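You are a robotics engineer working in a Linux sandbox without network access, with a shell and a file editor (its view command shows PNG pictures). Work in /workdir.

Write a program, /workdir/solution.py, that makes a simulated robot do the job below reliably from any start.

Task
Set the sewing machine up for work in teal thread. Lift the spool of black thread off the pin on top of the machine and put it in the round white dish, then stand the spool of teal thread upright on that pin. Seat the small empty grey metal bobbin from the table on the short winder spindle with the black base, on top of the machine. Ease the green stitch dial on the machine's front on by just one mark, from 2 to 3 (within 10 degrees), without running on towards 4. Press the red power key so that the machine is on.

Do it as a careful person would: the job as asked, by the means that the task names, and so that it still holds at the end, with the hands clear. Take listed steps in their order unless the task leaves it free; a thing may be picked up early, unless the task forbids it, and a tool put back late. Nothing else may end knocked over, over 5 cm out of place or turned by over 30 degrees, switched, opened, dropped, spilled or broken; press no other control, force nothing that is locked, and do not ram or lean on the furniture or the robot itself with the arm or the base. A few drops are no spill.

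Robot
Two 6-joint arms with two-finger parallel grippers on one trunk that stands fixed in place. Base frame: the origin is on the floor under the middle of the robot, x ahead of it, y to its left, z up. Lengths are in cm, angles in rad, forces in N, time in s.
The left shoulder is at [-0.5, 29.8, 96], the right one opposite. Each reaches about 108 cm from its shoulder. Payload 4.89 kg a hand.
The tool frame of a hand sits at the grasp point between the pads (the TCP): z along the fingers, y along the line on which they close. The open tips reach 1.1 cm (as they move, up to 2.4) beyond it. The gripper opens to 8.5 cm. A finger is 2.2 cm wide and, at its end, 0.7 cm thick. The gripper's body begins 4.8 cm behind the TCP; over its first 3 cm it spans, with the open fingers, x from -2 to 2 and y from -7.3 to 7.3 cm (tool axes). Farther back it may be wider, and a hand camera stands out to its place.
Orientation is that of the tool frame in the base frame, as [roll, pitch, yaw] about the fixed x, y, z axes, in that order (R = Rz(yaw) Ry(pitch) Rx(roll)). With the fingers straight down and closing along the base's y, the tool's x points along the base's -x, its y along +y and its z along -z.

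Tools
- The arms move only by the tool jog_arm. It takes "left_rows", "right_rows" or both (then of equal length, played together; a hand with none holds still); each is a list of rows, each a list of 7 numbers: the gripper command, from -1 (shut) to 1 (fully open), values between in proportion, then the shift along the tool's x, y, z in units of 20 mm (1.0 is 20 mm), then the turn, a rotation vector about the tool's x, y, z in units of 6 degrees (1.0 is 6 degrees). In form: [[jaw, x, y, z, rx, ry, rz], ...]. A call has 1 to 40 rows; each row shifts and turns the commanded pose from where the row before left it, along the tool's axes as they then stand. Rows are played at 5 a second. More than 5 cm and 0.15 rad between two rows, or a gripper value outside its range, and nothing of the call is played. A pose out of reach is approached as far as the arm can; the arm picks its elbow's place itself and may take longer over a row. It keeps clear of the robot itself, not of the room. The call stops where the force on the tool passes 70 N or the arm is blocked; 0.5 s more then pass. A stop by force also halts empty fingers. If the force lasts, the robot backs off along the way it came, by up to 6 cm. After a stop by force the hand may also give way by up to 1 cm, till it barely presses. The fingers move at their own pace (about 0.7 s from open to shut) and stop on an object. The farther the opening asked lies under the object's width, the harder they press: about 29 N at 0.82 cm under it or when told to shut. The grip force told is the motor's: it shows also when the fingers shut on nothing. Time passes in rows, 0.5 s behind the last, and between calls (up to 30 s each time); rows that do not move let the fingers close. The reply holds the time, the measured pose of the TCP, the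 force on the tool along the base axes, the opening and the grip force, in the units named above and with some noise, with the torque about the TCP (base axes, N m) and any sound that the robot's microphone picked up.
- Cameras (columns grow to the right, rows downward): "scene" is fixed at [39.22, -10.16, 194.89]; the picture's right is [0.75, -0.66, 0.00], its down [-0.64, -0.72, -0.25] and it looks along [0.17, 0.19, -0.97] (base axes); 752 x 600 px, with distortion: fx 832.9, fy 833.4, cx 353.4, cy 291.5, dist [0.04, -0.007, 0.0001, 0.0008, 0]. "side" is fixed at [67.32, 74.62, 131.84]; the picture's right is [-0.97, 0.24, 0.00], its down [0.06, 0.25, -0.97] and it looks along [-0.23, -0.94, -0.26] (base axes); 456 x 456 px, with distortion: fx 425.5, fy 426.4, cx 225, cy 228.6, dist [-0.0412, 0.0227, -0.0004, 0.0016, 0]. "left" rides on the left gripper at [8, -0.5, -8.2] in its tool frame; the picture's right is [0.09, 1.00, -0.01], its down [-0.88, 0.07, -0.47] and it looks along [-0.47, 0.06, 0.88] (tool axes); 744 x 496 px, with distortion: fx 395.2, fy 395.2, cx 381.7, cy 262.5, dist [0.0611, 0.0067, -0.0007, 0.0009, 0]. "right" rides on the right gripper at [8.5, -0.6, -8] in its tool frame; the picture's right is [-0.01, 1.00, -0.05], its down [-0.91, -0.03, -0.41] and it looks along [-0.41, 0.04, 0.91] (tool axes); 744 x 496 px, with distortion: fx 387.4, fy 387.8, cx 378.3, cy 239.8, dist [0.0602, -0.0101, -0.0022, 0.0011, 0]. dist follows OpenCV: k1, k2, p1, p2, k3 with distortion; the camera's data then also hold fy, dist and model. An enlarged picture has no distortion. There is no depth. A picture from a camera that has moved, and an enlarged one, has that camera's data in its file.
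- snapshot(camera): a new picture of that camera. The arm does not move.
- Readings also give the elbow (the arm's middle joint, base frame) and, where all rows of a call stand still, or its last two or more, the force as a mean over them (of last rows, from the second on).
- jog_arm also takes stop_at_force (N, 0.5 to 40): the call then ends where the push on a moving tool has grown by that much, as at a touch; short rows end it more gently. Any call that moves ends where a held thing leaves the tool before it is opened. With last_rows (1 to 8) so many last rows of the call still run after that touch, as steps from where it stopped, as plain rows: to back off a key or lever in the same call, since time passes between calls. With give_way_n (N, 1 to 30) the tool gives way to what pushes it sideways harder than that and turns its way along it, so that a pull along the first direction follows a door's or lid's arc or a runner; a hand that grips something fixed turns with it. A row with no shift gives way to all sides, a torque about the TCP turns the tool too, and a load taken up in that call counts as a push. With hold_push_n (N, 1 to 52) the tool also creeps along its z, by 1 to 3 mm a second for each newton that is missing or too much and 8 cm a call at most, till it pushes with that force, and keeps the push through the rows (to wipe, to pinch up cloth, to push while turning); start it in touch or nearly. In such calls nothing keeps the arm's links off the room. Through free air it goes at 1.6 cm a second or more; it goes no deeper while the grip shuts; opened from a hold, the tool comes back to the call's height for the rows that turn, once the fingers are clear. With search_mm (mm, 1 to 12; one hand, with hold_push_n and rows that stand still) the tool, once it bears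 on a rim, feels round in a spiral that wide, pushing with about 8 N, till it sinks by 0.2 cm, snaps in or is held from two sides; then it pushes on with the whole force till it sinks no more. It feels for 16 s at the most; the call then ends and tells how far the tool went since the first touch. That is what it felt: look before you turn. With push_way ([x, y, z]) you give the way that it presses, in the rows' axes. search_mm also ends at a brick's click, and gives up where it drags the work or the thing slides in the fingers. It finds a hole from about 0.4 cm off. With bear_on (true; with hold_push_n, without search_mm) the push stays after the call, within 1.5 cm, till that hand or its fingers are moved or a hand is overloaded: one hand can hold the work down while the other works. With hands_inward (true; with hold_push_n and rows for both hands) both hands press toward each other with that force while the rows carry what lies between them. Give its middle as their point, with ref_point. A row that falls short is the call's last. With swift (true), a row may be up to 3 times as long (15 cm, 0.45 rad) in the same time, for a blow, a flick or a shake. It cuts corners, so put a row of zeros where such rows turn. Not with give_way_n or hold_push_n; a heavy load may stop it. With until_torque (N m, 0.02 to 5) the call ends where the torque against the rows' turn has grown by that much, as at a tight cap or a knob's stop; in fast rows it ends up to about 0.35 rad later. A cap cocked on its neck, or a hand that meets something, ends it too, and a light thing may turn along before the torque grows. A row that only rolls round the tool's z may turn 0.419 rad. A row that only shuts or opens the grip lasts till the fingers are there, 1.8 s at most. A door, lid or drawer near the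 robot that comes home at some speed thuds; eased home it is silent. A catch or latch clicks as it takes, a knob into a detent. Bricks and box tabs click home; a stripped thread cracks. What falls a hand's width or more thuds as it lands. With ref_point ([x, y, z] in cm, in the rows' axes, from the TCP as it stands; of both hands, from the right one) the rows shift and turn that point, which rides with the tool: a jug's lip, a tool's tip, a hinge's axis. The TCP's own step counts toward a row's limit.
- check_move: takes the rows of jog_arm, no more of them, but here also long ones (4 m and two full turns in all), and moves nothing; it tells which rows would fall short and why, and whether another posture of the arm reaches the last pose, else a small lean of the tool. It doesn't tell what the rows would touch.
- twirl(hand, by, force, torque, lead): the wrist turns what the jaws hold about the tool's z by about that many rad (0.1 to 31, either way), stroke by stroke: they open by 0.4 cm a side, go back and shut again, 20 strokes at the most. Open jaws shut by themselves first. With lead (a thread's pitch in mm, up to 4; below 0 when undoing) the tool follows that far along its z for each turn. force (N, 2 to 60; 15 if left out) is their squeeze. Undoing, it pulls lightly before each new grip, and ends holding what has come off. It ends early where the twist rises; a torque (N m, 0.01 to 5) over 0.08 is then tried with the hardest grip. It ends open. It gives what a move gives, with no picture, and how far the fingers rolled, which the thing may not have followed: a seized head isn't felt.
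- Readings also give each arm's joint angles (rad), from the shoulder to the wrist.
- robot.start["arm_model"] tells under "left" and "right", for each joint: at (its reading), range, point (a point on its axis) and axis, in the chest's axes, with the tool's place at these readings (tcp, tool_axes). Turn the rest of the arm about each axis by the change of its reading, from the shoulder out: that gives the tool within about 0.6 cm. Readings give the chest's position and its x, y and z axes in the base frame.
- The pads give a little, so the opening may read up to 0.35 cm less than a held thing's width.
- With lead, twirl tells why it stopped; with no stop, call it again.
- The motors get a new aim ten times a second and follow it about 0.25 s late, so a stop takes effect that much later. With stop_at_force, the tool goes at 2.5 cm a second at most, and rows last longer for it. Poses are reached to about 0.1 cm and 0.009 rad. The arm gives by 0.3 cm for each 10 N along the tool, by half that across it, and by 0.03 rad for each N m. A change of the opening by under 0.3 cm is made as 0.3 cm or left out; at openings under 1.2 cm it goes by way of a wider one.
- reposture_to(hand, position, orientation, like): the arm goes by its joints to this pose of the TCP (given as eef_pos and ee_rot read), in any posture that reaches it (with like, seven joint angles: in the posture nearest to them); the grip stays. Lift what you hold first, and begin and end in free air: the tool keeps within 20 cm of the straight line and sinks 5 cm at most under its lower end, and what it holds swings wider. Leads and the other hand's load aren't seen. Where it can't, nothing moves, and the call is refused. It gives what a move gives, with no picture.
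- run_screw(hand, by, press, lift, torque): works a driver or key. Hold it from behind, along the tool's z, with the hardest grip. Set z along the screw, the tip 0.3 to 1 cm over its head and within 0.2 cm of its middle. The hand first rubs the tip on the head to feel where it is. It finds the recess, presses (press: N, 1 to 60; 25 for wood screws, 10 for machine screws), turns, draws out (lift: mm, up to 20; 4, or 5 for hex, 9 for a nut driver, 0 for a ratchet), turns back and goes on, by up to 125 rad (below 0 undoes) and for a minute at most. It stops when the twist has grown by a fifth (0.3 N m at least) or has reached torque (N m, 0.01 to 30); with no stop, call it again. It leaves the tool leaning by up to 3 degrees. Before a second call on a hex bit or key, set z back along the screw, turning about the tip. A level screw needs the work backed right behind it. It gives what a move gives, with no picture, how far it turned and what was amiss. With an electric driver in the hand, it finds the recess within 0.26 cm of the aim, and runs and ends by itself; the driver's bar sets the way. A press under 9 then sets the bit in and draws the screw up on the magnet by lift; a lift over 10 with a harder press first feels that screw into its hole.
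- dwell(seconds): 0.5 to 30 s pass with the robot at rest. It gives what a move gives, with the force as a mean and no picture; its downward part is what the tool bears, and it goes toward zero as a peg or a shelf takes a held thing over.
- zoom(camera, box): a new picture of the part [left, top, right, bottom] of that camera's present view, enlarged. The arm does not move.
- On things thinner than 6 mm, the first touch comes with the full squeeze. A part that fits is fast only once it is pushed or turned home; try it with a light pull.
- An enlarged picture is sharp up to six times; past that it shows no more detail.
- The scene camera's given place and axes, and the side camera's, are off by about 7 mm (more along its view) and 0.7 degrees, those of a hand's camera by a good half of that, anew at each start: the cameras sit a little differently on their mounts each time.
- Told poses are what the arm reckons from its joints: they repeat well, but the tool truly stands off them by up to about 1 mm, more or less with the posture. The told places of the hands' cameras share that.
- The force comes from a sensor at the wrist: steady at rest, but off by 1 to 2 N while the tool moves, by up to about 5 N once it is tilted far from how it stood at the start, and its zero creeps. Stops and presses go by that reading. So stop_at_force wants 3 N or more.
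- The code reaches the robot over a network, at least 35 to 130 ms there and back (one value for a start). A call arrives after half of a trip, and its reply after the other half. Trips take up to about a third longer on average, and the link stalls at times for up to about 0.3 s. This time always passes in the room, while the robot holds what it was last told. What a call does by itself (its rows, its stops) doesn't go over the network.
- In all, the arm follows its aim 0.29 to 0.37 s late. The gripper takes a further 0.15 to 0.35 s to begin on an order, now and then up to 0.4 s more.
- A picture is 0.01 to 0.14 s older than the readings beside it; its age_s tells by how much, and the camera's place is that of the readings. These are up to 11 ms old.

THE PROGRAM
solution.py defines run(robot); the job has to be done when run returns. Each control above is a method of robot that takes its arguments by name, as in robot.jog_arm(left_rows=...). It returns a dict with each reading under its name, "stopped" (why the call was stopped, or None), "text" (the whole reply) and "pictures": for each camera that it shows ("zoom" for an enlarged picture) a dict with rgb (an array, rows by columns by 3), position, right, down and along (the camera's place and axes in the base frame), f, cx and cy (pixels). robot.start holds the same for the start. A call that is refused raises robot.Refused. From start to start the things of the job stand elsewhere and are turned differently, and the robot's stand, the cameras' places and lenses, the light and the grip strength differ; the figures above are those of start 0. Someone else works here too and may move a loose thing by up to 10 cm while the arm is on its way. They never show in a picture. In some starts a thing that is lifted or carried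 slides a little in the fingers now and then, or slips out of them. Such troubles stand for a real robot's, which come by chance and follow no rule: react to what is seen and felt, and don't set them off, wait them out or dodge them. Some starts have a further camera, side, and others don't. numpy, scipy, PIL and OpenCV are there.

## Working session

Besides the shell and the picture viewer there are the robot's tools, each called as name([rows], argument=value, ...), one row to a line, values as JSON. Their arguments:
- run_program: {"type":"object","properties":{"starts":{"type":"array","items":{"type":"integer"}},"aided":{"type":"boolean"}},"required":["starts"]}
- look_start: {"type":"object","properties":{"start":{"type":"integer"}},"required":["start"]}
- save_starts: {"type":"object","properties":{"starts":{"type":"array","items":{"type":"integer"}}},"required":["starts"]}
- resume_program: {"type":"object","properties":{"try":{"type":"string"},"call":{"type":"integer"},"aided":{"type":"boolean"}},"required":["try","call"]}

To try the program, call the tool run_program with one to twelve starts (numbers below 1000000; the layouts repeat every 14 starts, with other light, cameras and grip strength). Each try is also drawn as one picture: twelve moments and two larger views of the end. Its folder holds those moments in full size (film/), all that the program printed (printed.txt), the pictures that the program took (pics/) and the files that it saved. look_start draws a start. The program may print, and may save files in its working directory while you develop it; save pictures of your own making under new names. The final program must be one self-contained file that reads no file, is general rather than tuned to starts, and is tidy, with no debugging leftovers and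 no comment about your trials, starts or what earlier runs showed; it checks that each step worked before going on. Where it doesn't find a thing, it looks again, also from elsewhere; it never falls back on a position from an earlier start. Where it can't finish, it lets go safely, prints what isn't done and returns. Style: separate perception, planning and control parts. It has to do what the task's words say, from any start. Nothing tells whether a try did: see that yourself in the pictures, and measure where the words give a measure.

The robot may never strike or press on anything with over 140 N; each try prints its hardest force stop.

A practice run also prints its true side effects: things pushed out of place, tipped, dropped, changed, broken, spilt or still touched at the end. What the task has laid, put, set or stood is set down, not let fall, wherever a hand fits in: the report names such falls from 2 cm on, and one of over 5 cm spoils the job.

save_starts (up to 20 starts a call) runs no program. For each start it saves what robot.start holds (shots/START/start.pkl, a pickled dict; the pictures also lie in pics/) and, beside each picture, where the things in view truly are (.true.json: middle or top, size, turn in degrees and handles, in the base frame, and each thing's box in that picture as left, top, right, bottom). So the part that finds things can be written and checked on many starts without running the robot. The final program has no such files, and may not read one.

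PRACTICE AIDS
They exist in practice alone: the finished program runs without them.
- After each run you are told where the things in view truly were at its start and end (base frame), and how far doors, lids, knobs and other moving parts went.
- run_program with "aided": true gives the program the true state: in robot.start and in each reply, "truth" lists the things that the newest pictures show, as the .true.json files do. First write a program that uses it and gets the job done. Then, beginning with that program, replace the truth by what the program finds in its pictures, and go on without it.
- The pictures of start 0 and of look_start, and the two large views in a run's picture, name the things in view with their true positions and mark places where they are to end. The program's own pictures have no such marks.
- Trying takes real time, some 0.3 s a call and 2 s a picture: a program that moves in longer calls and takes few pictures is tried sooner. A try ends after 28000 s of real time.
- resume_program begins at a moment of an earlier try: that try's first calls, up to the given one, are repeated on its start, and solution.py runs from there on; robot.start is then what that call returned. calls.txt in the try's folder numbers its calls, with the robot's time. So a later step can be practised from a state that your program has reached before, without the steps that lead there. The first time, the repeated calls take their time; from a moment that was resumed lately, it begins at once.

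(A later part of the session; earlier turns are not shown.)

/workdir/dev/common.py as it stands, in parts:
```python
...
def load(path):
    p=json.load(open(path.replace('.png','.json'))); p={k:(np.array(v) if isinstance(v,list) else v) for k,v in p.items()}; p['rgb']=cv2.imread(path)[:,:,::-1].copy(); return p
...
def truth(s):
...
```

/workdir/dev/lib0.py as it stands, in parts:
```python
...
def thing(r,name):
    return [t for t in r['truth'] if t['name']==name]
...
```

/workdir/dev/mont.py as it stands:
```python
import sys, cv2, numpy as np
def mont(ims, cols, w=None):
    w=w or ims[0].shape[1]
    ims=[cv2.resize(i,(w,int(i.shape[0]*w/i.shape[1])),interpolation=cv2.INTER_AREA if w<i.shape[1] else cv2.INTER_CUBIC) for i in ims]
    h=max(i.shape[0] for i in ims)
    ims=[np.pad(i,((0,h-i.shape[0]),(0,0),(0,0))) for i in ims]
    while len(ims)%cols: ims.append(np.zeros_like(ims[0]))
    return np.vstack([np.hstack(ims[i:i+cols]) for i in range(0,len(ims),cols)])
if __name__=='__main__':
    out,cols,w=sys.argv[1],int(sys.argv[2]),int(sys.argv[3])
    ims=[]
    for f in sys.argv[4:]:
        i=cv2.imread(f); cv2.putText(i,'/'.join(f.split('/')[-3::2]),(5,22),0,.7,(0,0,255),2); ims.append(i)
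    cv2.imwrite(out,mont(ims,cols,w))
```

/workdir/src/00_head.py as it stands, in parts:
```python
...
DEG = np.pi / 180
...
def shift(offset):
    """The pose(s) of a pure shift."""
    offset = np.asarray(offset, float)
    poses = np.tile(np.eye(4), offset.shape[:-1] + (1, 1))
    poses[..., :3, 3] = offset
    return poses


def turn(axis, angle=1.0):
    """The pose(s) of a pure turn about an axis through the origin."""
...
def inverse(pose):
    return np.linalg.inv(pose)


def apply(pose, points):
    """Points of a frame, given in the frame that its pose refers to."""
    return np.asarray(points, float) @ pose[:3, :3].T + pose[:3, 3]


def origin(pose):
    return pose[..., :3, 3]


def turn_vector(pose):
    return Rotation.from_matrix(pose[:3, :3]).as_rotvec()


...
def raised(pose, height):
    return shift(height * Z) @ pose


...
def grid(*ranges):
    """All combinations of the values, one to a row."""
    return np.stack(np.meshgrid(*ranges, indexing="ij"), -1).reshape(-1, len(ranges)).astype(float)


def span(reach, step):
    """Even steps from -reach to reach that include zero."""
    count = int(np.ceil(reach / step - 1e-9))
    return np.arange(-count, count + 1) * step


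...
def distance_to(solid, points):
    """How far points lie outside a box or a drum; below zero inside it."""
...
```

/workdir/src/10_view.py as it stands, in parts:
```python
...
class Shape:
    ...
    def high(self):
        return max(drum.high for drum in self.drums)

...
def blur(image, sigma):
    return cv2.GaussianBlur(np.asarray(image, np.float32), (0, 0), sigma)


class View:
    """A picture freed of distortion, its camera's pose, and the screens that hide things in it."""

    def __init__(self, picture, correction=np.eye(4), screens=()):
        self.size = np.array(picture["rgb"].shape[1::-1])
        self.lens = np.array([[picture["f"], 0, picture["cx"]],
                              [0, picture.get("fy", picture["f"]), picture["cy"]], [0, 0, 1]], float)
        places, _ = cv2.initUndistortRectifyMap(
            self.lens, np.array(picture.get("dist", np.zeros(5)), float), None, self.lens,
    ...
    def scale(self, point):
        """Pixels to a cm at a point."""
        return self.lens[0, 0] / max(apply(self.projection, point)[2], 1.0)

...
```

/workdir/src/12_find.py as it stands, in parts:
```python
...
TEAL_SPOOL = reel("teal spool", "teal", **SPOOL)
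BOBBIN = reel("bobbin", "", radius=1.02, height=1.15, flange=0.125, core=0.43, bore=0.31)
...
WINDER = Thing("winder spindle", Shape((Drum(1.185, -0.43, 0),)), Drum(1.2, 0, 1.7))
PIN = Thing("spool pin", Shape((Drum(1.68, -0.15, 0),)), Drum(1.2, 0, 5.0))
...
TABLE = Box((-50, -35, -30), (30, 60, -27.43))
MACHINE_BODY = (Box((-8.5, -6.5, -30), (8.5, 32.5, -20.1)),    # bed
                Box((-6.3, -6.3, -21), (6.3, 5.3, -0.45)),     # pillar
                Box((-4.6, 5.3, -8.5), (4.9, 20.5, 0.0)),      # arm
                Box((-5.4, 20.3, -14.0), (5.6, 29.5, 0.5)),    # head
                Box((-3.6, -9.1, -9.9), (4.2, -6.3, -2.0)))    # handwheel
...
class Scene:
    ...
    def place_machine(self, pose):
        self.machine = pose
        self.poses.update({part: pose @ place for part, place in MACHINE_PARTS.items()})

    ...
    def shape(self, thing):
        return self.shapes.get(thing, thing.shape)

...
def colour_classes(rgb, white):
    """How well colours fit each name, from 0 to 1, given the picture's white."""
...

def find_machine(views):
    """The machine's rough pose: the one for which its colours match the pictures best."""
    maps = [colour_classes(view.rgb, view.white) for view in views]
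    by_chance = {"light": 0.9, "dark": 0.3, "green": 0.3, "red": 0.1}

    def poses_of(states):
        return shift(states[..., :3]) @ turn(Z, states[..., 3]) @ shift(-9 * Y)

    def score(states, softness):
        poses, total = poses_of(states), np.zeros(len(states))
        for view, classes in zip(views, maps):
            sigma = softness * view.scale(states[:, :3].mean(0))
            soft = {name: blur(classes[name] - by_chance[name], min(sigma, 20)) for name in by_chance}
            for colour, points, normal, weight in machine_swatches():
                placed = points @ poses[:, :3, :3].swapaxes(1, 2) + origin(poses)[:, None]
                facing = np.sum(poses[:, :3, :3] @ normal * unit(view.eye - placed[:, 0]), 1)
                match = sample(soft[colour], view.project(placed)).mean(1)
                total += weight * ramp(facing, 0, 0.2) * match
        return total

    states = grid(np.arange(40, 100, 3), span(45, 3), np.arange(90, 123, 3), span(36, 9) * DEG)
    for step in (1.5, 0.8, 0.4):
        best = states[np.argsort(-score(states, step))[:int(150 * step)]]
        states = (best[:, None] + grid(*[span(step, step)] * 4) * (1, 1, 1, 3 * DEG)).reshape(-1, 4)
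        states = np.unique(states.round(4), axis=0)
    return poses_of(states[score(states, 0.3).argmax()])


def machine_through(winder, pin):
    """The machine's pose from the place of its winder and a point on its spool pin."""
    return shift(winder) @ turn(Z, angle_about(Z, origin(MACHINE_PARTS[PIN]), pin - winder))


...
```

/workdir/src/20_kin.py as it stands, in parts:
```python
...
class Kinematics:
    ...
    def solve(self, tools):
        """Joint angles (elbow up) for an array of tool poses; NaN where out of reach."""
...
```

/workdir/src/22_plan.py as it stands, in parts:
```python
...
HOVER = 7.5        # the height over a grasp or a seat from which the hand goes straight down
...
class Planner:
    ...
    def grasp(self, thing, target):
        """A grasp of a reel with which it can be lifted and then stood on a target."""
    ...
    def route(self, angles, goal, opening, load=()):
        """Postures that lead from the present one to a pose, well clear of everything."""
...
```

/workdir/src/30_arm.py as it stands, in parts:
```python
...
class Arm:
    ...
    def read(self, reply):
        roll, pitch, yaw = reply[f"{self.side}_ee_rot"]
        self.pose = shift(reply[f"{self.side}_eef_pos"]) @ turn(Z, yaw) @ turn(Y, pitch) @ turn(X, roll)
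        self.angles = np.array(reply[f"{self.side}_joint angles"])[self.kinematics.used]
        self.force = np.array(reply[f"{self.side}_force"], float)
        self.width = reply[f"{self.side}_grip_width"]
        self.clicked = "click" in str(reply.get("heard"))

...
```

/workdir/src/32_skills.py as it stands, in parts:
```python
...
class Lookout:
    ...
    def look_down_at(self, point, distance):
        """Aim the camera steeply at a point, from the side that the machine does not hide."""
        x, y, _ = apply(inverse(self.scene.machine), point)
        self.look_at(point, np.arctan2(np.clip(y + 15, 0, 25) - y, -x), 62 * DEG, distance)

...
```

```bash
cd /workdir && grep -h "heard" runs/011*/log.txt | sed 's/\[[0-9]*\]//' | cut -c1-220 | sort | uniq -c | sort -rn | head -20; ls runs/011_start105; ls runs/011_start105/pics | head -80 | tr '\n' ' '
```

```text
      6       * jog_arm {'stopped': 'stopped in row 16 (right hand): the force on the tool changed by as much as was asked; the', 'heard': 'click'}
      4       * jog_arm {'stopped': 'stopped in row 15 (right hand): the force on the tool changed by as much as was asked; the', 'heard': 'click'}
      2       * jog_arm {'stopped': 'stopped in row 14 (right hand): the force on the tool changed by as much as was asked; the', 'heard': 'click'}
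calls.txt
film
film.png
fits0.jpg
fits1.jpg
log.txt
pics
printed.txt
solution.py
000_left.json 000_left.png 000_right.json 000_right.png 000_scene.json 000_scene.png 000_side.json 000_side.png 004_scene.json 004_scene.png 005_right.json 005_right.png 006_left.json 006_left.png 009_right.json 009_right.png 010_zoom.json 010_zoom.png 011_zoom.json 011_zoom.png 014_zoom.json 014_zoom.png 015_zoom.json 015_zoom.png 017_zoom.json 017_zoom.png 018_zoom.json 018_zoom.png 021_zoom.json 021_zoom.png 022_zoom.json 022_zoom.png 024_zoom.json 024_zoom.png 025_zoom.json 025_zoom.png 028_zoom.json 028_zoom.png 029_zoom.json 029_zoom.png 032_zoom.json 032_zoom.png 034_zoom.json 034_zoom.png 035_zoom.json 035_zoom.png 038_zoom.json 038_zoom.png 043_zoom.json 043_zoom.png 049_zoom.json 049_zoom.png 050_zoom.json 050_zoom.png 057_zoom.json 057_zoom.png 058_zoom.json 058_zoom.png 061_zoom.json 061_zoom.png 063_zoom.json 063_zoom.png 064_zoom.json 064_zoom.png 067_zoom.json 067_zoom.png 068_zoom.json 068_zoom.png 070_zoom.json 070_zoom.png 075_zoom.json 075_zoom.png 081_zoom.json 081_zoom.png 082_zoom.json 082_zoom.png 103_zoom.json 103_zoom.png 106_zoom.json 106_zoom.png 
```

```bash
cd /workdir && tail -42 runs/011_start112/calls.txt | cut -c1-110 | head -30; for s in 102 105 108 109 111 112; do ls runs/011_start$s/pics/*zoom.png | tail -7 | head -2; done > /tmp/l.txt; python dev/mont.py /tmp/m.png 4 470 $(cat /tmp/l.txt)
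```

```text
96 148.0 s jog_arm
97 149.2 s jog_arm
98 150.3 s jog_arm
99 151.5 s jog_arm
100 152.6 s jog_arm
101 153.7 s jog_arm
102 154.9 s jog_arm
103 156.0 s jog_arm
104 157.2 s jog_arm
105 158.3 s jog_arm
106 159.4 s jog_arm
107 160.6 s jog_arm
108 161.7 s jog_arm
109 162.7 s jog_arm
110 165.8 s jog_arm
111 167.4 s jog_arm
112 169.5 s jog_arm
113 169.6 s zoom
114 174.1 s jog_arm
115 174.1 s zoom
116 174.3 s zoom
117 178.1 s jog_arm
118 179.6 s jog_arm
119 182.8 s jog_arm
120 183.9 s jog_arm
121 185.4 s jog_arm
122 190.6 s jog_arm
123 192.1 s jog_arm
124 193.9 s jog_arm
125 197.6 s jog_arm
```

View /tmp/m.png

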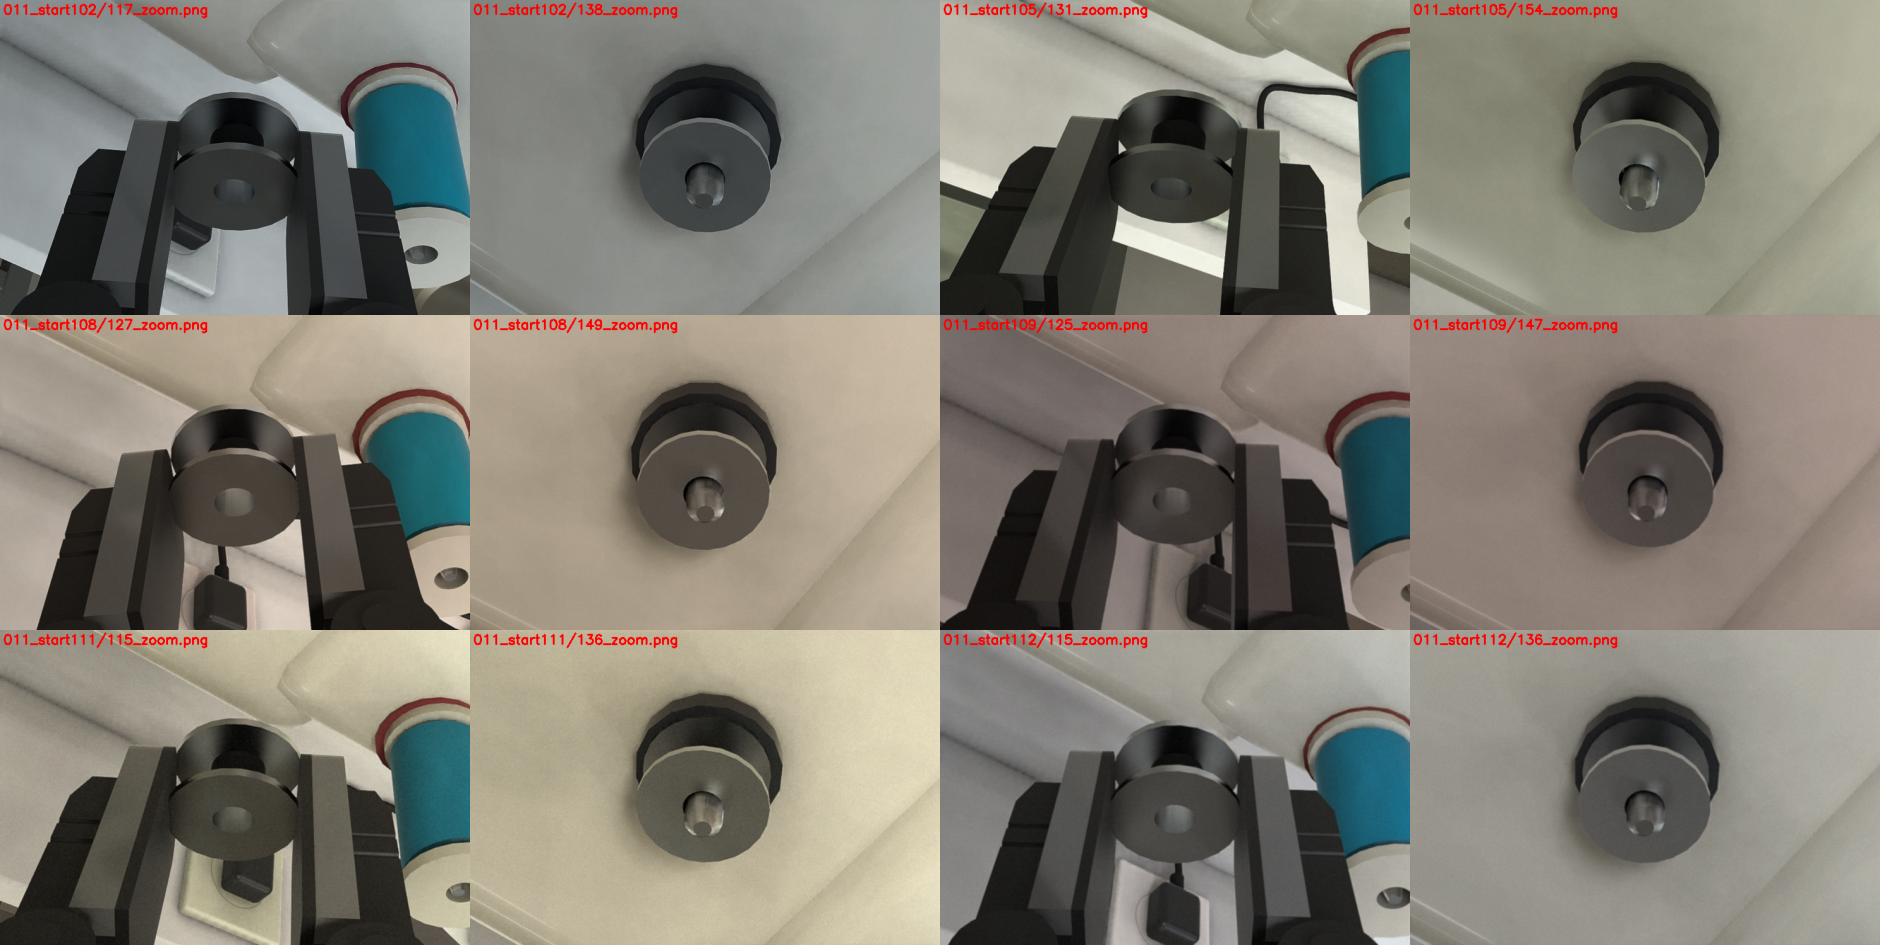

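```bash
cd /workdir && for d in runs/011*; do echo "$d $(grep "sight_load" $d/log.txt | sed 's/.* q \([0-9.]*\) .* d /\1/; s/lean/l/' | tr '\n' '|') dish $(grep "resting dish [23] " $d/log.txt | sed 's/.*{} \[(\[[^]]*\], \([0-9.]*\)).*/\1/' | tr '\n' ' ')"; done; grep -h "find_machine" runs/011*/log.txt | awk '{printf "%s ", $0; if (NR%2==0) print ""}' | sed 's/find_machine//g; s/  */ /g'
```

```text
runs/011_start101 0.84[ 0.01  0.01 -0.01] l 0.38|0.83[ 0.   -0.02 -0.02] l 0.48|0.85[ 0.11  0.1  -0.17] l 0.22| dish 0.82 0.83 
runs/011_start102 0.84[-0.01  0.   -0.03] l 0.27|0.82[-0.07 -0.02 -0.07] l 0.42|0.79[-0.01  0.04  0.05] l 0.28| dish 0.97 0.92 
runs/011_start103 0.81[ 0.01 -0.02  0.02] l 0.14|0.85[-0.06 -0.07 -0.03] l 0.74|0.90[-0.01 -0.04  0.15] l 0.39| dish 0.94 0.97 
runs/011_start104 0.83[-0.   -0.05 -0.  ] l 0.07|0.87[-0.09 -0.07  0.03] l 0.33|0.85[-0.03 -0.03 -0.02] l 0.20| dish 0.97 0.97 
runs/011_start105 0.63[0.1 0.1 0.1] l 2.17|0.82[ 0.09  0.07 -0.15] l 0.48|0.85[ 0.05  0.06 -0.09] l 0.33| dish 0.94 0.24 
runs/011_start106 0.70[0.08 0.09 0.29] l 0.45|0.84[0.   0.   0.06] l 0.51|0.88[ 0.02  0.01 -0.03] l 0.38| dish 1.0 1.0 
runs/011_start107 0.81[-0.    0.02  0.02] l 0.16|0.84[-0.02 -0.02 -0.08] l 0.47|0.86[-0.04  0.03 -0.05] l 1.00| dish 1.0 0.83 
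runs/011_start108 0.77[ 0.   -0.07  0.02] l 0.23|0.80[ 0.   -0.05  0.1 ] l 0.23|0.92[ 0.01  0.03 -0.02] l 0.40| dish 0.97 1.0 
runs/011_start109 0.82[ 0.02  0.02 -0.02] l 0.46|0.82[-0.02 -0.03 -0.06] l 0.46|0.78[ 0.17  0.05 -0.17] l 0.16| dish 0.96 0.93 
runs/011_start110 0.83[-0.04 -0.09  0.01] l 0.80|0.84[-0.09 -0.1  -0.07] l 0.42|0.86[ 0.01  0.   -0.11] l 0.40| dish 1.0 0.69 
runs/011_start111 0.79[-0.01  0.01 -0.02] l 0.35|0.83[-0.06 -0.06  0.13] l 0.71|0.84[0.   0.02 0.01] l 0.24| dish 0.93 0.93 
runs/011_start112 0.79[ 0.03  0.04 -0.01] l 0.72|0.78[ 0.03 -0.01  0.01] l 0.70|0.83[ 0.03 -0.   -0.02] l 0.26| dish 0.97 0.97 
[5] [ 70.56 -3. 106.5 ] -0.90 cpu 1.36 [7] [ 70.21 -3. 106.5 ] -1.20 cpu 1.76 
[5] [ 68.43 -3.31 106.1 ] -8.10 cpu 1.30 [7] [ 68.38 -3.22 106.1 ] -7.80 cpu 1.73 
[5] [ 73.07 0.71 107.2 ] -2.10 cpu 1.32 [7] [ 73.07 0.71 107.2 ] -2.10 cpu 1.81 
[5] [ 69.04 1.8 106.9 ] 0.90 cpu 1.33 [7] [ 69.2 1.9 106.8] 0.00 cpu 1.78 
[5] [ 58.91 -4.8 107.3 ] -1.20 cpu 1.31 [7] [ 58.91 -4.8 107.3 ] -1.20 cpu 1.80 
[5] [ 69.02 10.88 108. ] 7.80 cpu 1.27 [7] [ 69.02 10.88 108. ] 7.80 cpu 1.81 
[5] [ 75.11 -1.1 107.6 ] -1.20 cpu 1.34 [7] [ 75.22 -1.09 107.6 ] -2.40 cpu 1.73 
[5] [ 71.36 3. 106.5 ] -0.90 cpu 1.28 [7] [ 71.31 3. 106.5 ] -1.20 cpu 1.76 
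[5] [ 74.74 1.12 106.5 ] -3.60 cpu 1.26 [7] [ 75.04 1.12 106.2 ] -3.60 cpu 1.73 
[5] [ 69.81 -4.8 107.3 ] -1.20 cpu 1.33 [7] [ 69.86 -4.5 107.3 ] -0.90 cpu 1.77 
[5] [ 69.85 -0.76 106.2 ] -5.40 cpu 1.32 [7] [ 69.81 -0.76 106.1 ] -5.70 cpu 1.77 
[5] [ 67.95 -4.86 106.9 ] -5.40 cpu 1.35 [7] [ 68.19 -4.47 106.8 ] -4.50 cpu 1.74 
```

```bash
cd /workdir && python dev/mont.py /tmp/m.png 4 470 $(for s in 101 102 103 104 105 106 107 108 109 110 111 112; do ls runs/011_start$s/pics/*_scene.png | sed -n 2p; done)
```

```text
(no output)
```

View /tmp/m.png

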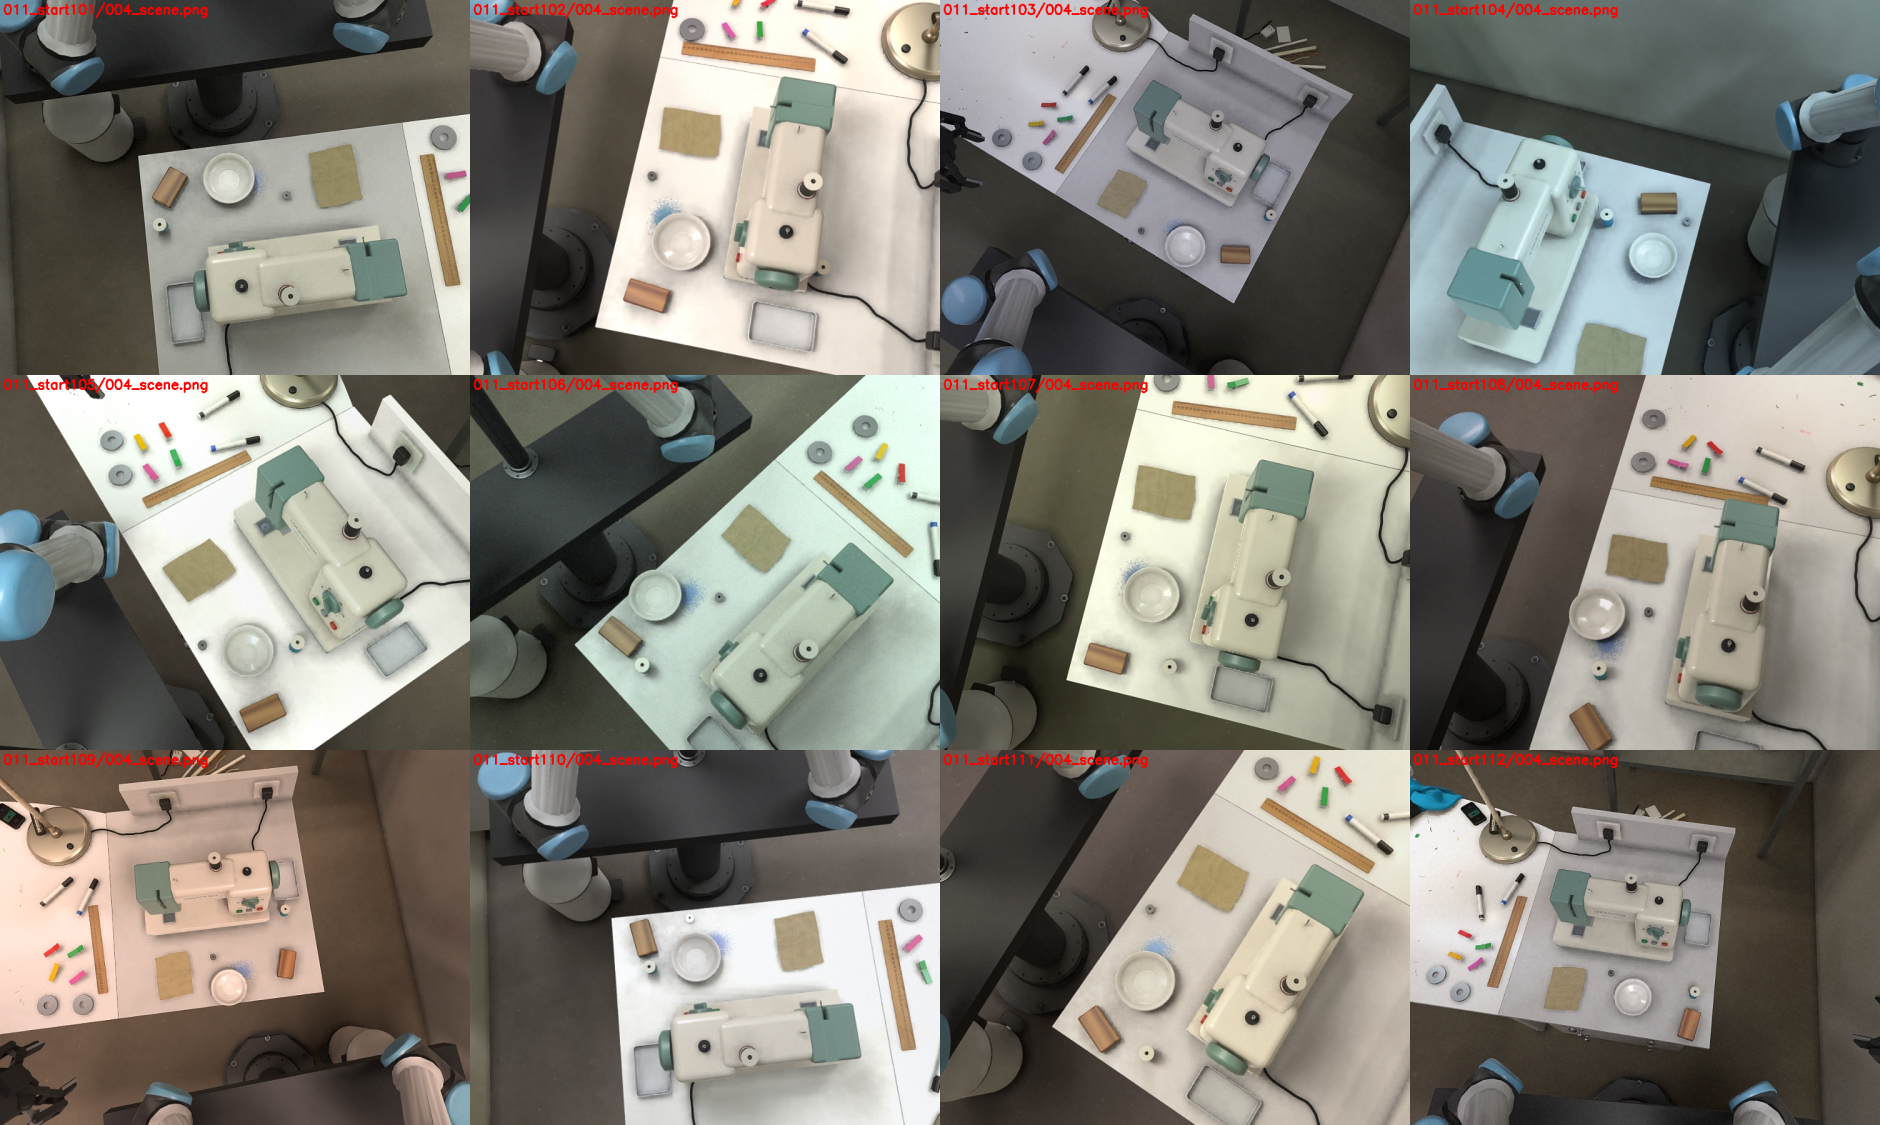

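```bash
cd /workdir && cat > dev/t7.py <<'EOF'
from common import *
import re
src=open('/workdir/src/12_find.py').read()
body=src[src.index('def find_machine'):src.index('def machine_through')]
body=body.replace('def find_machine','def machine_scorer'); body=body[:body.index('    states = grid(')]+'    return score, poses_of\n'
exec(body)
def rest_views(d):
    f=sorted(glob.glob(d+'/pics/*_scene.png'))[1]; n=int(os.path.basename(f)[:3])
    return [View(load(f))]+[View(load(glob.glob(f'{d}/pics/{n+i:03d}_*.png')[0])) for i in (1,2)]
for d in sorted(sum([glob.glob(f'/workdir/runs/{a}*') for a in sys.argv[1:]],[])):
    s=int(d.split('start')[1]); T=truth(s)['machine']; vs=rest_views(d); out=[]
    for sub in ([0,1,2],[0],[1],[2],[1,2]):
        score,poses_of=machine_scorer([vs[i] for i in sub])
        states=grid(np.arange(40,100,3),span(45,3),np.arange(90,123,3),span(36,9)*DEG)
        sc=score(states,1.5); err=np.linalg.norm(origin(poses_of(states))-origin(T),axis=1)
        near=err<4; far=err>12
        P=find_machine([vs[i] for i in sub])
        out.append('%s near %.1f far %.1f err %.1f'%(sub,sc[near].max(),sc[far].max(),np.linalg.norm(origin(P-T))))
    print(s,' | '.join(out),flush=True)
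EOF
cd dev; (OMP_NUM_THREADS=1 python t7.py 009 010 > /tmp/a.txt &  OMP_NUM_THREADS=1 python t7.py 008 011 > /tmp/b.txt; wait); cat /tmp/a.txt /tmp/b.txt
```

```text
1 [0, 1, 2] near -0.8 far -2.2 err 1.0 | [0] near 0.4 far 0.4 err 3.0 | [1] near -0.6 far 0.0 err 1.9 | [2] near -0.1 far 0.3 err 1.7 | [1, 2] near -1.0 far -0.8 err 0.8
2 [0, 1, 2] near 0.0 far -0.2 err 0.4 | [0] near 0.7 far 0.4 err 2.6 | [1] near -0.0 far 0.1 err 3.1 | [2] near 0.4 far 0.4 err 1.6 | [1, 2] near -0.4 far -0.2 err 0.8
3 [0, 1, 2] near -0.1 far -0.3 err 0.9 | [0] near 0.4 far 0.3 err 2.7 | [1] near -0.1 far 0.3 err 2.2 | [2] near 0.0 far 0.4 err 1.8 | [1, 2] near -0.5 far -0.0 err 0.9
4 [0, 1, 2] near 0.3 far -0.8 err 0.7 | [0] near 0.6 far 0.4 err 3.7 | [1] near -0.1 far 0.0 err 33.7 | [2] near 0.3 far 0.5 err 1.3 | [1, 2] near 0.1 far 0.0 err 0.7
7 [0, 1, 2] near 0.6 far -1.9 err 0.5 | [0] near 0.8 far 1.0 err 1.6 | [1] near 0.3 far 0.1 err 2.4 | [2] near 0.2 far 0.5 err 1.5 | [1, 2] near -0.2 far -0.5 err 0.2
8 [0, 1, 2] near -1.5 far -1.6 err 2.3 | [0] near 0.1 far 0.0 err 2.3 | [1] near -0.2 far -0.1 err 3.5 | [2] near -0.0 far 0.3 err 1.0 | [1, 2] near -0.9 far -0.9 err 0.7
10 [0, 1, 2] near -1.2 far -1.1 err 0.4 | [0] near 0.4 far 0.4 err 2.2 | [1] near -0.6 far 0.0 err 3.3 | [2] near -0.5 far 0.0 err 23.2 | [1, 2] near -1.6 far -0.8 err 0.4
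11 [0, 1, 2] near -0.1 far -2.1 err 0.4 | [0] near 0.2 far 0.2 err 3.5 | [1] near -0.1 far -0.2 err 2.7 | [2] near 0.3 far 0.5 err 2.4 | [1, 2] near -0.2 far -0.7 err 0.2
12 [0, 1, 2] near -0.4 far -1.7 err 0.5 | [0] near 0.7 far 0.4 err 1.0 | [1] near -0.1 far -0.0 err 2.5 | [2] near -0.6 far -0.0 err 1.9 | [1, 2] near -1.0 far -0.7 err 0.7
13 [0, 1, 2] near -0.3 far -0.7 err 0.6 | [0] near 0.6 far 0.5 err 2.8 | [1] near -0.3 far 0.0 err 2.7 | [2] near -0.3 far 0.1 err 1.0 | [1, 2] near -0.8 far -0.6 err 0.8
22 [0, 1, 2] near -1.0 far -1.2 err 1.5 | [0] near 0.1 far 0.3 err 3.9 | [1] near 0.0 far 0.1 err 2.4 | [2] near 0.2 far 0.6 err 2.5 | [1, 2] near -0.5 far -0.3 err 1.6
5 [0, 1, 2] near 0.2 far -1.9 err 1.5 | [0] near 0.7 far 0.6 err 0.6 | [1] near -0.1 far 0.3 err 27.2 | [2] near 0.2 far 0.6 err 2.0 | [1, 2] near -0.4 far -0.4 err 1.6
6 [0, 1, 2] near -0.1 far -1.3 err 1.1 | [0] near 0.2 far 0.2 err 3.2 | [1] near 0.1 far -0.0 err 3.7 | [2] near 0.5 far 0.7 err 1.1 | [1, 2] near -0.0 far -0.3 err 0.9
9 [0, 1, 2] near -0.1 far -1.3 err 0.7 | [0] near 0.7 far 0.5 err 0.6 | [1] near 0.1 far 0.3 err 3.3 | [2] near -0.7 far 0.0 err 25.4 | [1, 2] near -0.8 far -1.1 err 0.7
0 [0, 1, 2] near 0.1 far -2.1 err 0.6 | [0] near 0.2 far 0.4 err 2.5 | [1] near 0.2 far 0.1 err 3.2 | [2] near 0.2 far 0.4 err 2.7 | [1, 2] near 0.1 far -0.7 err 0.4
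101 [0, 1, 2] near 0.7 far -1.0 err 0.7 | [0] near 0.7 far 0.4 err 1.2 | [1] near 0.1 far 0.0 err 1.8 | [2] near 0.2 far 0.6 err 2.2 | [1, 2] near -0.0 far -0.4 err 0.9
102 [0, 1, 2] near 0.4 far -0.5 err 0.7 | [0] near 0.6 far 0.3 err 1.8 | [1] near 0.1 far 0.0 err 3.3 | [2] near -0.2 far 0.2 err 1.9 | [1, 2] near -0.2 far -0.5 err 0.6
103 [0, 1, 2] near -0.2 far -1.7 err 0.7 | [0] near 0.4 far 0.3 err 4.1 | [1] near -0.0 far -0.1 err 3.3 | [2] near -0.0 far 0.4 err 2.0 | [1, 2] near -0.3 far -0.6 err 0.7
104 [0, 1, 2] near 0.1 far -1.3 err 0.7 | [0] near 0.3 far 0.6 err 2.7 | [1] near 0.5 far 0.2 err 2.8 | [2] near 0.5 far 0.5 err 1.7 | [1, 2] near 0.4 far -0.2 err 0.6
105 [0, 1, 2] near -1.3 far -0.4 err 0.7 | [0] near 0.6 far 0.8 err 3.7 | [1] near -0.4 far 0.0 err 36.0 | [2] near -0.4 far 0.0 err 1.4 | [1, 2] near -1.4 far -0.4 err 0.5
106 [0, 1, 2] near -0.4 far -1.3 err 0.4 | [0] near 0.2 far 0.2 err 3.2 | [1] near -0.3 far -0.2 err 1.9 | [2] near 0.3 far 0.6 err 1.6 | [1, 2] near -0.3 far -0.6 err 0.6
107 [0, 1, 2] near -0.1 far -2.0 err 0.9 | [0] near 0.1 far 0.3 err 3.7 | [1] near 0.1 far 0.2 err 3.7 | [2] near 0.1 far 0.6 err 0.8 | [1, 2] near 0.0 far -0.3 err 0.9
108 [0, 1, 2] near -0.1 far -1.2 err 1.4 | [0] near 0.3 far 0.3 err 3.5 | [1] near -0.2 far -0.2 err 3.0 | [2] near 0.1 far 0.6 err 2.3 | [1, 2] near -0.2 far -0.5 err 1.5
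109 [0, 1, 2] near 0.1 far -2.0 err 0.5 | [0] near 0.7 far 0.4 err 1.4 | [1] near -0.4 far -0.3 err 2.4 | [2] near 0.1 far 0.5 err 1.5 | [1, 2] near -0.6 far -0.7 err 0.9
110 [0, 1, 2] near -0.5 far -1.1 err 0.8 | [0] near 0.2 far 0.3 err 2.0 | [1] near 0.2 far 0.0 err 2.9 | [2] near -0.1 far 0.2 err 1.4 | [1, 2] near -0.5 far -0.5 err 0.5
111 [0, 1, 2] near 0.0 far -0.1 err 1.1 | [0] near 0.3 far 0.2 err 1.0 | [1] near -0.4 far 0.0 err 14.6 | [2] near 0.2 far 0.5 err 0.9 | [1, 2] near -0.3 far 0.0 err 1.4
112 [0, 1, 2] near -0.5 far -2.1 err 0.4 | [0] near 0.5 far 0.7 err 3.4 | [1] near -0.2 far 0.0 err 36.8 | [2] near -0.2 far 0.0 err 1.4 | [1, 2] near -0.9 far -0.6 err 0.6
```

```bash
cd /workdir && python - <<'EOF'
p='src/12_find.py'; s=open(p).read()
s=s.replace('''            sigma = softness * view.scale(states[:, :3].mean(0))
            soft = {name: blur(classes[name] - by_chance[name], min(sigma, 20)) for name in by_chance}
''','''            reach = min(softness * view.scale(states[:, :3].mean(0)), 20)
            soft = {name: spread(classes[name], reach) - chance for name, chance in by_chance.items()}
''')
s=s.replace("maps = [colour_classes(view.rgb, view.white)","maps = [colour_classes(view.smooth, view.white)")
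open(p,'w').write(s)
p='src/10_view.py'; s=open(p).read()
s=s.replace('''class View:''','''def spread(image, reach):
    """Let the bright patches of an image grow by a reach in pixels, with soft borders."""
    disc = cv2.getStructuringElement(cv2.MORPH_ELLIPSE, (2 * round(reach) + 1,) * 2)
    return blur(cv2.dilate(blur(image, 1.5), disc), reach / 2)


class View:''')
open(p,'w').write(s)
EOF
cd dev; (OMP_NUM_THREADS=1 python t7.py 009 010 > /tmp/a.txt &  OMP_NUM_THREADS=1 python t7.py 008 011 > /tmp/b.txt; wait); cat /tmp/a.txt /tmp/b.txt | sed 's/near //g; s/far //g; s/\[[0-9, ]*\]//g'
```

```text
1  13.1 4.4 err 0.8 |  5.2 4.7 err 4.7 |  4.2 3.8 err 1.9 |  4.2 4.0 err 0.8 |  8.4 4.6 err 0.8
2  15.3 4.9 err 0.4 |  5.5 5.0 err 2.6 |  5.2 5.1 err 1.2 |  5.0 4.1 err 1.6 |  9.8 5.2 err 0.8
3  11.5 5.2 err 0.9 |  3.4 3.4 err 3.2 |  5.1 4.4 err 1.4 |  4.3 3.8 err 1.9 |  8.1 5.3 err 0.9
4  12.0 4.5 err 0.7 |  3.5 3.5 err 4.0 |  4.9 4.3 err 3.4 |  4.6 4.3 err 1.4 |  9.4 4.7 err 0.7
7  13.7 4.8 err 0.3 |  5.3 5.5 err 2.5 |  5.1 4.7 err 2.4 |  4.9 4.4 err 1.7 |  8.5 4.1 err 0.3
8  10.7 5.0 err 1.9 |  4.4 4.1 err 3.8 |  4.7 4.6 err 2.5 |  3.8 3.3 err 0.6 |  8.3 4.4 err 0.5
10  13.0 3.9 err 0.2 |  4.5 4.2 err 3.3 |  4.4 3.8 err 2.2 |  4.0 4.0 err 1.3 |  8.5 4.0 err 0.4
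11  12.0 4.3 err 0.5 |  4.8 4.4 err 4.0 |  4.5 4.1 err 1.8 |  4.5 3.9 err 2.4 |  7.5 4.6 err 0.3
12  12.8 3.9 err 0.5 |  4.1 3.4 err 1.0 |  5.5 4.7 err 1.8 |  3.9 3.6 err 1.9 |  8.7 4.8 err 0.7
13  11.7 4.6 err 0.8 |  4.1 4.2 err 3.2 |  4.6 4.1 err 1.7 |  4.3 3.9 err 1.1 |  7.6 4.3 err 0.5
22  9.8 4.6 err 1.5 |  3.4 3.4 err 4.3 |  4.4 4.2 err 1.6 |  4.4 4.0 err 2.5 |  8.1 4.9 err 1.6
5  12.5 5.4 err 0.8 |  5.7 5.3 err 1.3 |  5.3 4.8 err 2.4 |  4.2 3.7 err 2.1 |  7.1 5.4 err 0.6
6  10.4 4.8 err 1.1 |  3.7 3.3 err 3.6 |  4.6 4.3 err 2.8 |  4.5 3.5 err 1.1 |  7.4 5.1 err 0.9
9  11.7 2.8 err 0.7 |  3.6 3.4 err 1.2 |  4.6 4.6 err 3.3 |  3.5 2.9 err 0.4 |  8.1 3.8 err 0.6
0  12.2 4.5 err 0.5 |  5.1 5.0 err 3.6 |  5.1 4.6 err 3.2 |  4.2 3.9 err 2.8 |  7.7 4.5 err 0.5
101  11.9 4.7 err 0.4 |  3.6 3.1 err 1.8 |  4.7 4.1 err 1.8 |  4.2 4.4 err 2.2 |  8.3 4.2 err 1.0
102  13.8 4.4 err 0.7 |  4.2 3.6 err 3.7 |  5.5 4.7 err 2.8 |  4.4 4.1 err 1.9 |  9.6 4.4 err 0.6
103  13.2 4.4 err 0.8 |  4.8 4.4 err 4.5 |  4.8 4.2 err 2.6 |  4.0 3.9 err 2.1 |  8.4 4.1 err 1.0
104  12.5 6.9 err 0.7 |  5.3 5.3 err 4.0 |  4.7 4.3 err 2.8 |  4.3 4.1 err 1.2 |  7.5 4.8 err 0.6
105  12.5 4.3 err 0.7 |  5.4 5.3 err 3.8 |  4.6 4.0 err 1.6 |  4.2 3.7 err 1.8 |  7.2 4.0 err 0.5
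106  10.7 3.7 err 0.4 |  3.4 3.1 err 1.6 |  3.7 3.3 err 1.9 |  4.1 3.8 err 1.6 |  7.5 4.4 err 0.6
107  12.3 5.0 err 0.9 |  3.9 4.0 err 3.0 |  4.5 4.3 err 2.8 |  4.6 4.0 err 0.8 |  9.1 4.9 err 0.9
108  11.6 4.3 err 1.4 |  3.7 3.7 err 4.8 |  5.0 4.5 err 3.0 |  4.3 4.1 err 1.5 |  8.4 5.1 err 1.5
109  12.1 5.3 err 0.8 |  5.4 4.8 err 2.6 |  3.4 3.5 err 2.6 |  4.5 3.6 err 0.8 |  7.0 4.4 err 1.2
110  12.0 5.0 err 0.5 |  3.2 2.8 err 2.3 |  5.5 4.5 err 2.2 |  4.0 3.7 err 1.5 |  9.1 5.2 err 0.5
111  11.1 4.6 err 1.3 |  3.3 3.0 err 0.8 |  4.5 3.8 err 3.0 |  4.2 3.8 err 1.0 |  7.7 4.6 err 1.4
112  11.0 3.7 err 0.4 |  5.3 5.2 err 3.8 |  4.9 3.8 err 2.5 |  3.8 3.5 err 1.5 |  6.6 3.7 err 0.8
```

```bash
cd /workdir && sed -i 's/^def spread(/def widen(/' src/10_view.py && sed -i 's/spread(classes/widen(classes/' src/12_find.py && cd dev && cat t6.py | head -40 && OMP_NUM_THREADS=1 python - <<'EOF'
from common import *
for s in range(14):
    t=truth(s); M=t['machine']; I=inverse(M)
    print(s,origin(M),round(turn_vector(M)[2]/DEG,1),*[(k,apply(I,t[k])[:2].round(0)) for k in('teal','bobbin','dish')])
P=[]
for s in range(40):
    st=pickle.load(open(f'/workdir/shots/{s}/start.pkl','rb')); P.append(st['right_eef_pos']+st['left_eef_pos']+st['chest position'])
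P=np.array(P); print(P.min(0),P.max(0))
EOF
```

```text
from common import *
class R: start=pickle.load(open('shots/0/start.pkl','rb'))
for side in('right','left'):
    a=Arm(R,side); print(gap(a.pose,a.kinematics.forward(a.angles)),a.angles,a.kinematics.solve(a.pose[None]),a.kinematics.solve(rest_pose(side,131)[None]))
    print(a.row(inverse(a.pose)@a.kinematics.forward(a.angles)))
    print(a.kinematics.limits.T)
0 [ 68.2  -4.7 107.2] -4.4 ('teal', array([-18., -15.])) ('bobbin', array([-15.,  13.])) ('dish', array([-22.,   4.]))
1 [ 68.5   0.7 108.3] -2.9 ('teal', array([-30.,  -6.])) ('bobbin', array([-31.,  14.])) ('dish', array([-17.,  -0.]))
2 [ 74.   -0.4 107.1] -1.8 ('teal', array([-14., -17.])) ('bobbin', array([-32.,  13.])) ('dish', array([-26.,  -1.]))
3 [ 70.5  -2.7 107.1] -1.1 ('teal', array([-15., -17.])) ('bobbin', array([-19.,  14.])) ('dish', array([-24.,   0.]))
4 [ 68.3  -2.9 106.7] -6.9 ('teal', array([12., -1.])) ('bobbin', array([-29.,  14.])) ('dish', array([-19.,  -1.]))
5 [ 72.9   1.4 107.1] -1.1 ('teal', array([ -5., -18.])) ('bobbin', array([-29.,  14.])) ('dish', array([-27.,  -0.]))
6 [ 68.7   2.2 107.3] 1.1 ('teal', array([-12.,  -3.])) ('bobbin', array([-30.,  -9.])) ('dish', array([-25.,   3.]))
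7 [ 58.7  -4.2 107.5] -0.7 ('teal', array([-13.,  -1.])) ('bobbin', array([-31.,  10.])) ('dish', array([-23.,   3.]))
8 [ 68.6  10.8 108. ] 6.9 ('teal', array([-19., -14.])) ('bobbin', array([-18.,   9.])) ('dish', array([-28.,  -1.]))
9 [ 75.3  -0.7 108.4] -1.8 ('teal', array([-12., -13.])) ('bobbin', array([-29.,  14.])) ('dish', array([-19.,   2.]))
10 [ 70.2   3.2 107.3] -0.7 ('teal', array([-23.,  -3.])) ('bobbin', array([-16.,  13.])) ('dish', array([-27.,   9.]))
11 [ 74.3   1.  106.6] -3.3 ('teal', array([ -6., -12.])) ('bobbin', array([-18.,  13.])) ('dish', array([-28.,   9.]))
12 [ 69.9  -4.  107.5] -0.4 ('teal', array([-19., -12.])) ('bobbin', array([-31.,  -1.])) ('dish', array([-20.,  -1.]))
13 [ 69.3  -0.2 107. ] -4.7 ('teal', array([-13., -15.])) ('bobbin', array([-30.,  12.])) ('dish', array([-22.,  -2.]))
[ 33.75 -22.51 127.24  31.73  10.01 127.35  -0.01  -0.02  95.98] [ 42.86  -7.46 135.72  44.5   34.1  135.97   0.02   0.02  96.02]
```

```bash
cd /workdir/dev && cat > t8.py <<'EOF'
from common import *
class R: start=pickle.load(open('/workdir/shots/0/start.pkl','rb'))
class Dry(Worker):
    def travel(self,goal):
        load=[]
        if self.load:
            radius,*ends=self.load.bulk; load=[(*apply(self.grip,e*Z),radius) for e in ends]
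        n=self.planner.route(self.arm.angles,goal,self.arm.width,load); self.arm.angles=n[-1]; self.arm.pose=goal
def make(M):
    w=Dry(R); w.scene.place_machine(M); w.arm.angles=w.arm.kinematics.solve(w.rests[w.arm][None])[0]; return w
if __name__=='__main__':
  Ms={'a':[(70,0,107.3,0),(56,-8,108.5,-10)],'b':[(80,12,106.5,10),(58,12,106.5,8)]}[sys.argv[1]]
  for m in Ms:
    M=shift(m[:3])@turn(Z,m[3]*DEG); w=make(M); rest=w.arm.angles; print(m); w.arm.width=5
    ys=np.arange(30,-27,-4)
    for x in [19,15,12,10.5,7,3,-1,-5,-8,-10.5,-12,-15,-19,-24,-29,-33,-37]:
        line='%5g '%x
        for thing,target in((TEAL_SPOOL,PIN),(BOBBIN,WINDER)):
            for y in ys:
                p=np.array((x,y,TABLE.high[2]-thing.shape.low))
                if distance_to(MACHINE_BODY[0],p)<thing.shape.radius: line+='#'; continue
                w.scene.poses[thing]=shift(apply(M,p)); w.arm.angles=rest; c='.'
                try: w.look_down_at(apply(M,p),22+thing.shape.radius)
                except Trouble: c='v'
                g=w.planner.grasp(thing,target)
                if np.isinf(g.cost): c='X' if c=='v' else 'G'
                else:
                    try: w.travel(raised(g.tool,HOVER))
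                    except Trouble: c='r'
                line+=c; del w.scene.poses[thing]
            line+='   '
        print(line,flush=True)
EOF
(OMP_NUM_THREADS=1 python t8.py a > /tmp/a.txt &  OMP_NUM_THREADS=1 python t8.py b > /tmp/b.txt; wait); paste /tmp/a.txt /tmp/b.txt
```

```text
Still running in the background as job /tmp/bash_jobs.1000/8646e2205ddb (pid 3642).
```

```bash
cat /tmp/bash_jobs.1000/8646e2205ddb/stdout /tmp/bash_jobs.1000/8646e2205ddb/stderr
```

```text
(70, 0, 107.3, 0)	(80, 12, 106.5, 10)
   19 XXXGGGG........   XXXGGGG........   	   19 XXXXXXXXG......   XXXXXXXXGGG....   
   15 XXXGGG.........   XXXXXGG........   	   15 XXXXXXXXGG.....   XXXXXXXXXG.....   
   12 XXXGGGGGG......   XXXXGGGGG......   	   12 XXXXXXXXGG.....   XXXXXXXXGG.....   
 10.5 XXXXXXXGG......   XXXXXXXGG......   	 10.5 XXXXXXXXGG.....   XXXXXXXXGG.....   
    7 ##########.....   ##########.....   	    7 ##########.....   ##########.....   
    3 ##########.....   ##########.....   	    3 ##########.....   ##########.....   
   -1 ##########.....   ##########.....   	   -1 ##########.....   ##########.....   
   -5 ##########.....   ##########.....   	   -5 ##########.....   ##########.....   
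   -8 ##########.....   ##########.....   	   -8 ##########.....   ##########.....   
-10.5 ...............   ...............   	-10.5 ...............   ...............   
  -12 ...............   ...............   	  -12 ...............   ...............   
  -15 ...............   ...............   	  -15 ...............   ...............   
  -19 ...............   ...............   	  -19 ...............   ...............   
  -24 ...............   ...............   	  -24 ...............   ...............   
  -29 ...............   ...............   	  -29 ...............   ...............   
  -33 ...............   ...............   	  -33 ...............   ...............   
  -37 ...............   ...............   	  -37 ...............   ...............   
(56, -8, 108.5, -10)	(58, 12, 106.5, 8)
   19 GGGGGGG........   XGGGGGG........   	   19 XXXGGGG........   XXXXXXGG.......   
   15 GGGG...........   XGGGGGG........   	   15 XXXGGG.........   XXXXXGX........   
   12 GGGGGG.........   XGGGGGGGG......   	   12 XXXGXGGG.......   XXXXXGGGG......   
 10.5 GGGGGGGGG......   GGGGGGGGG......   	 10.5 XXXXGGGGG......   XXXXGXXXG......   
    7 ##########.....   ##########.....   	    7 ##########.....   ##########.....   
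    3 ##########.....   ##########.....   	    3 ##########.....   ##########.....   
   -1 ##########.....   ##########.....   	   -1 ##########.....   ##########.....   
   -5 ##########.....   ##########.....   	   -5 ##########.....   ##########.....   
   -8 ##########.....   ##########.....   	   -8 ##########.....   ##########.....   
-10.5 ...............   ...............   	-10.5 rr.............   rr.............   
  -12 ...............   ...............   	  -12 rr.............   rr.............   
  -15 ...............   ...............   	  -15 rv.............   r..............   
  -19 ...............   ...............   	  -19 vv.............   r..............   
  -24 ...............   ...............   	  -24 vv.............   v..............   
  -29 ...............   ...............   	  -29 ...............   v..............   
  -33 ...............   ...............   	  -33 ...............   ...............   
  -37 ...............   ...............   	  -37 ...............   ...............   
```

```bash
cd /workdir && python - <<'EOF'
import json,glob
seen={}
for f in glob.glob('shots/*/pics/*.true.json'):
    for t in json.load(open(f))['things']:
        seen.setdefault(t['name'],[]).append(t.get('size'))
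for k,v in seen.items(): print(k,len(v),v[:3])
EOF
python dev/mont.py /tmp/m.png 3 620 $(ls runs/011_start110/pics/*zoom.png | sed -n '13p;22p;26p') $(ls runs/011_start109/pics/*zoom.png | sed -n '22p;26p') $(ls runs/011_start110/pics/*_right.png | sed -n '2p')
```

```text
spool of thread 320 [[3.1, 3.1, 5.0], [3.1, 3.1, 5.0], [3.1, 3.1, 5.0]]
sorting dish 160 [[6.1, 6.1], [6.1, 6.1], [6.1, 6.1]]
spool pin 160 [[3.4, 3.4], [3.4, 3.4], [3.4, 3.4]]
empty bobbin 160 [[2.1, 2.1, 1.2], [2.1, 2.1, 1.2], [2.1, 2.1, 1.2]]
bobbin winder spindle 160 [[2.4, 2.4], [2.4, 2.4], [2.4, 2.4]]
stitch length dial 160 [None, None, None]
sewing machine power key 160 [None, None, None]
take-up lever 132 [None, None, None]
bobbin winder 140 [None, None, None]
handwheel 96 [None, None, None]
presser foot lever 12 [None, None, None]
sewing machine 16 [[39.0, 17.0, 32.6], [39.0, 17.0, 32.6], [39.0, 17.0, 32.6]]
bobbin cover 4 [None, None, None]
presser foot 4 [None, None, None]
sew key 20 [None, None, None]
reverse key 16 [None, None, None]
needle bar 4 [None, None, None]
```

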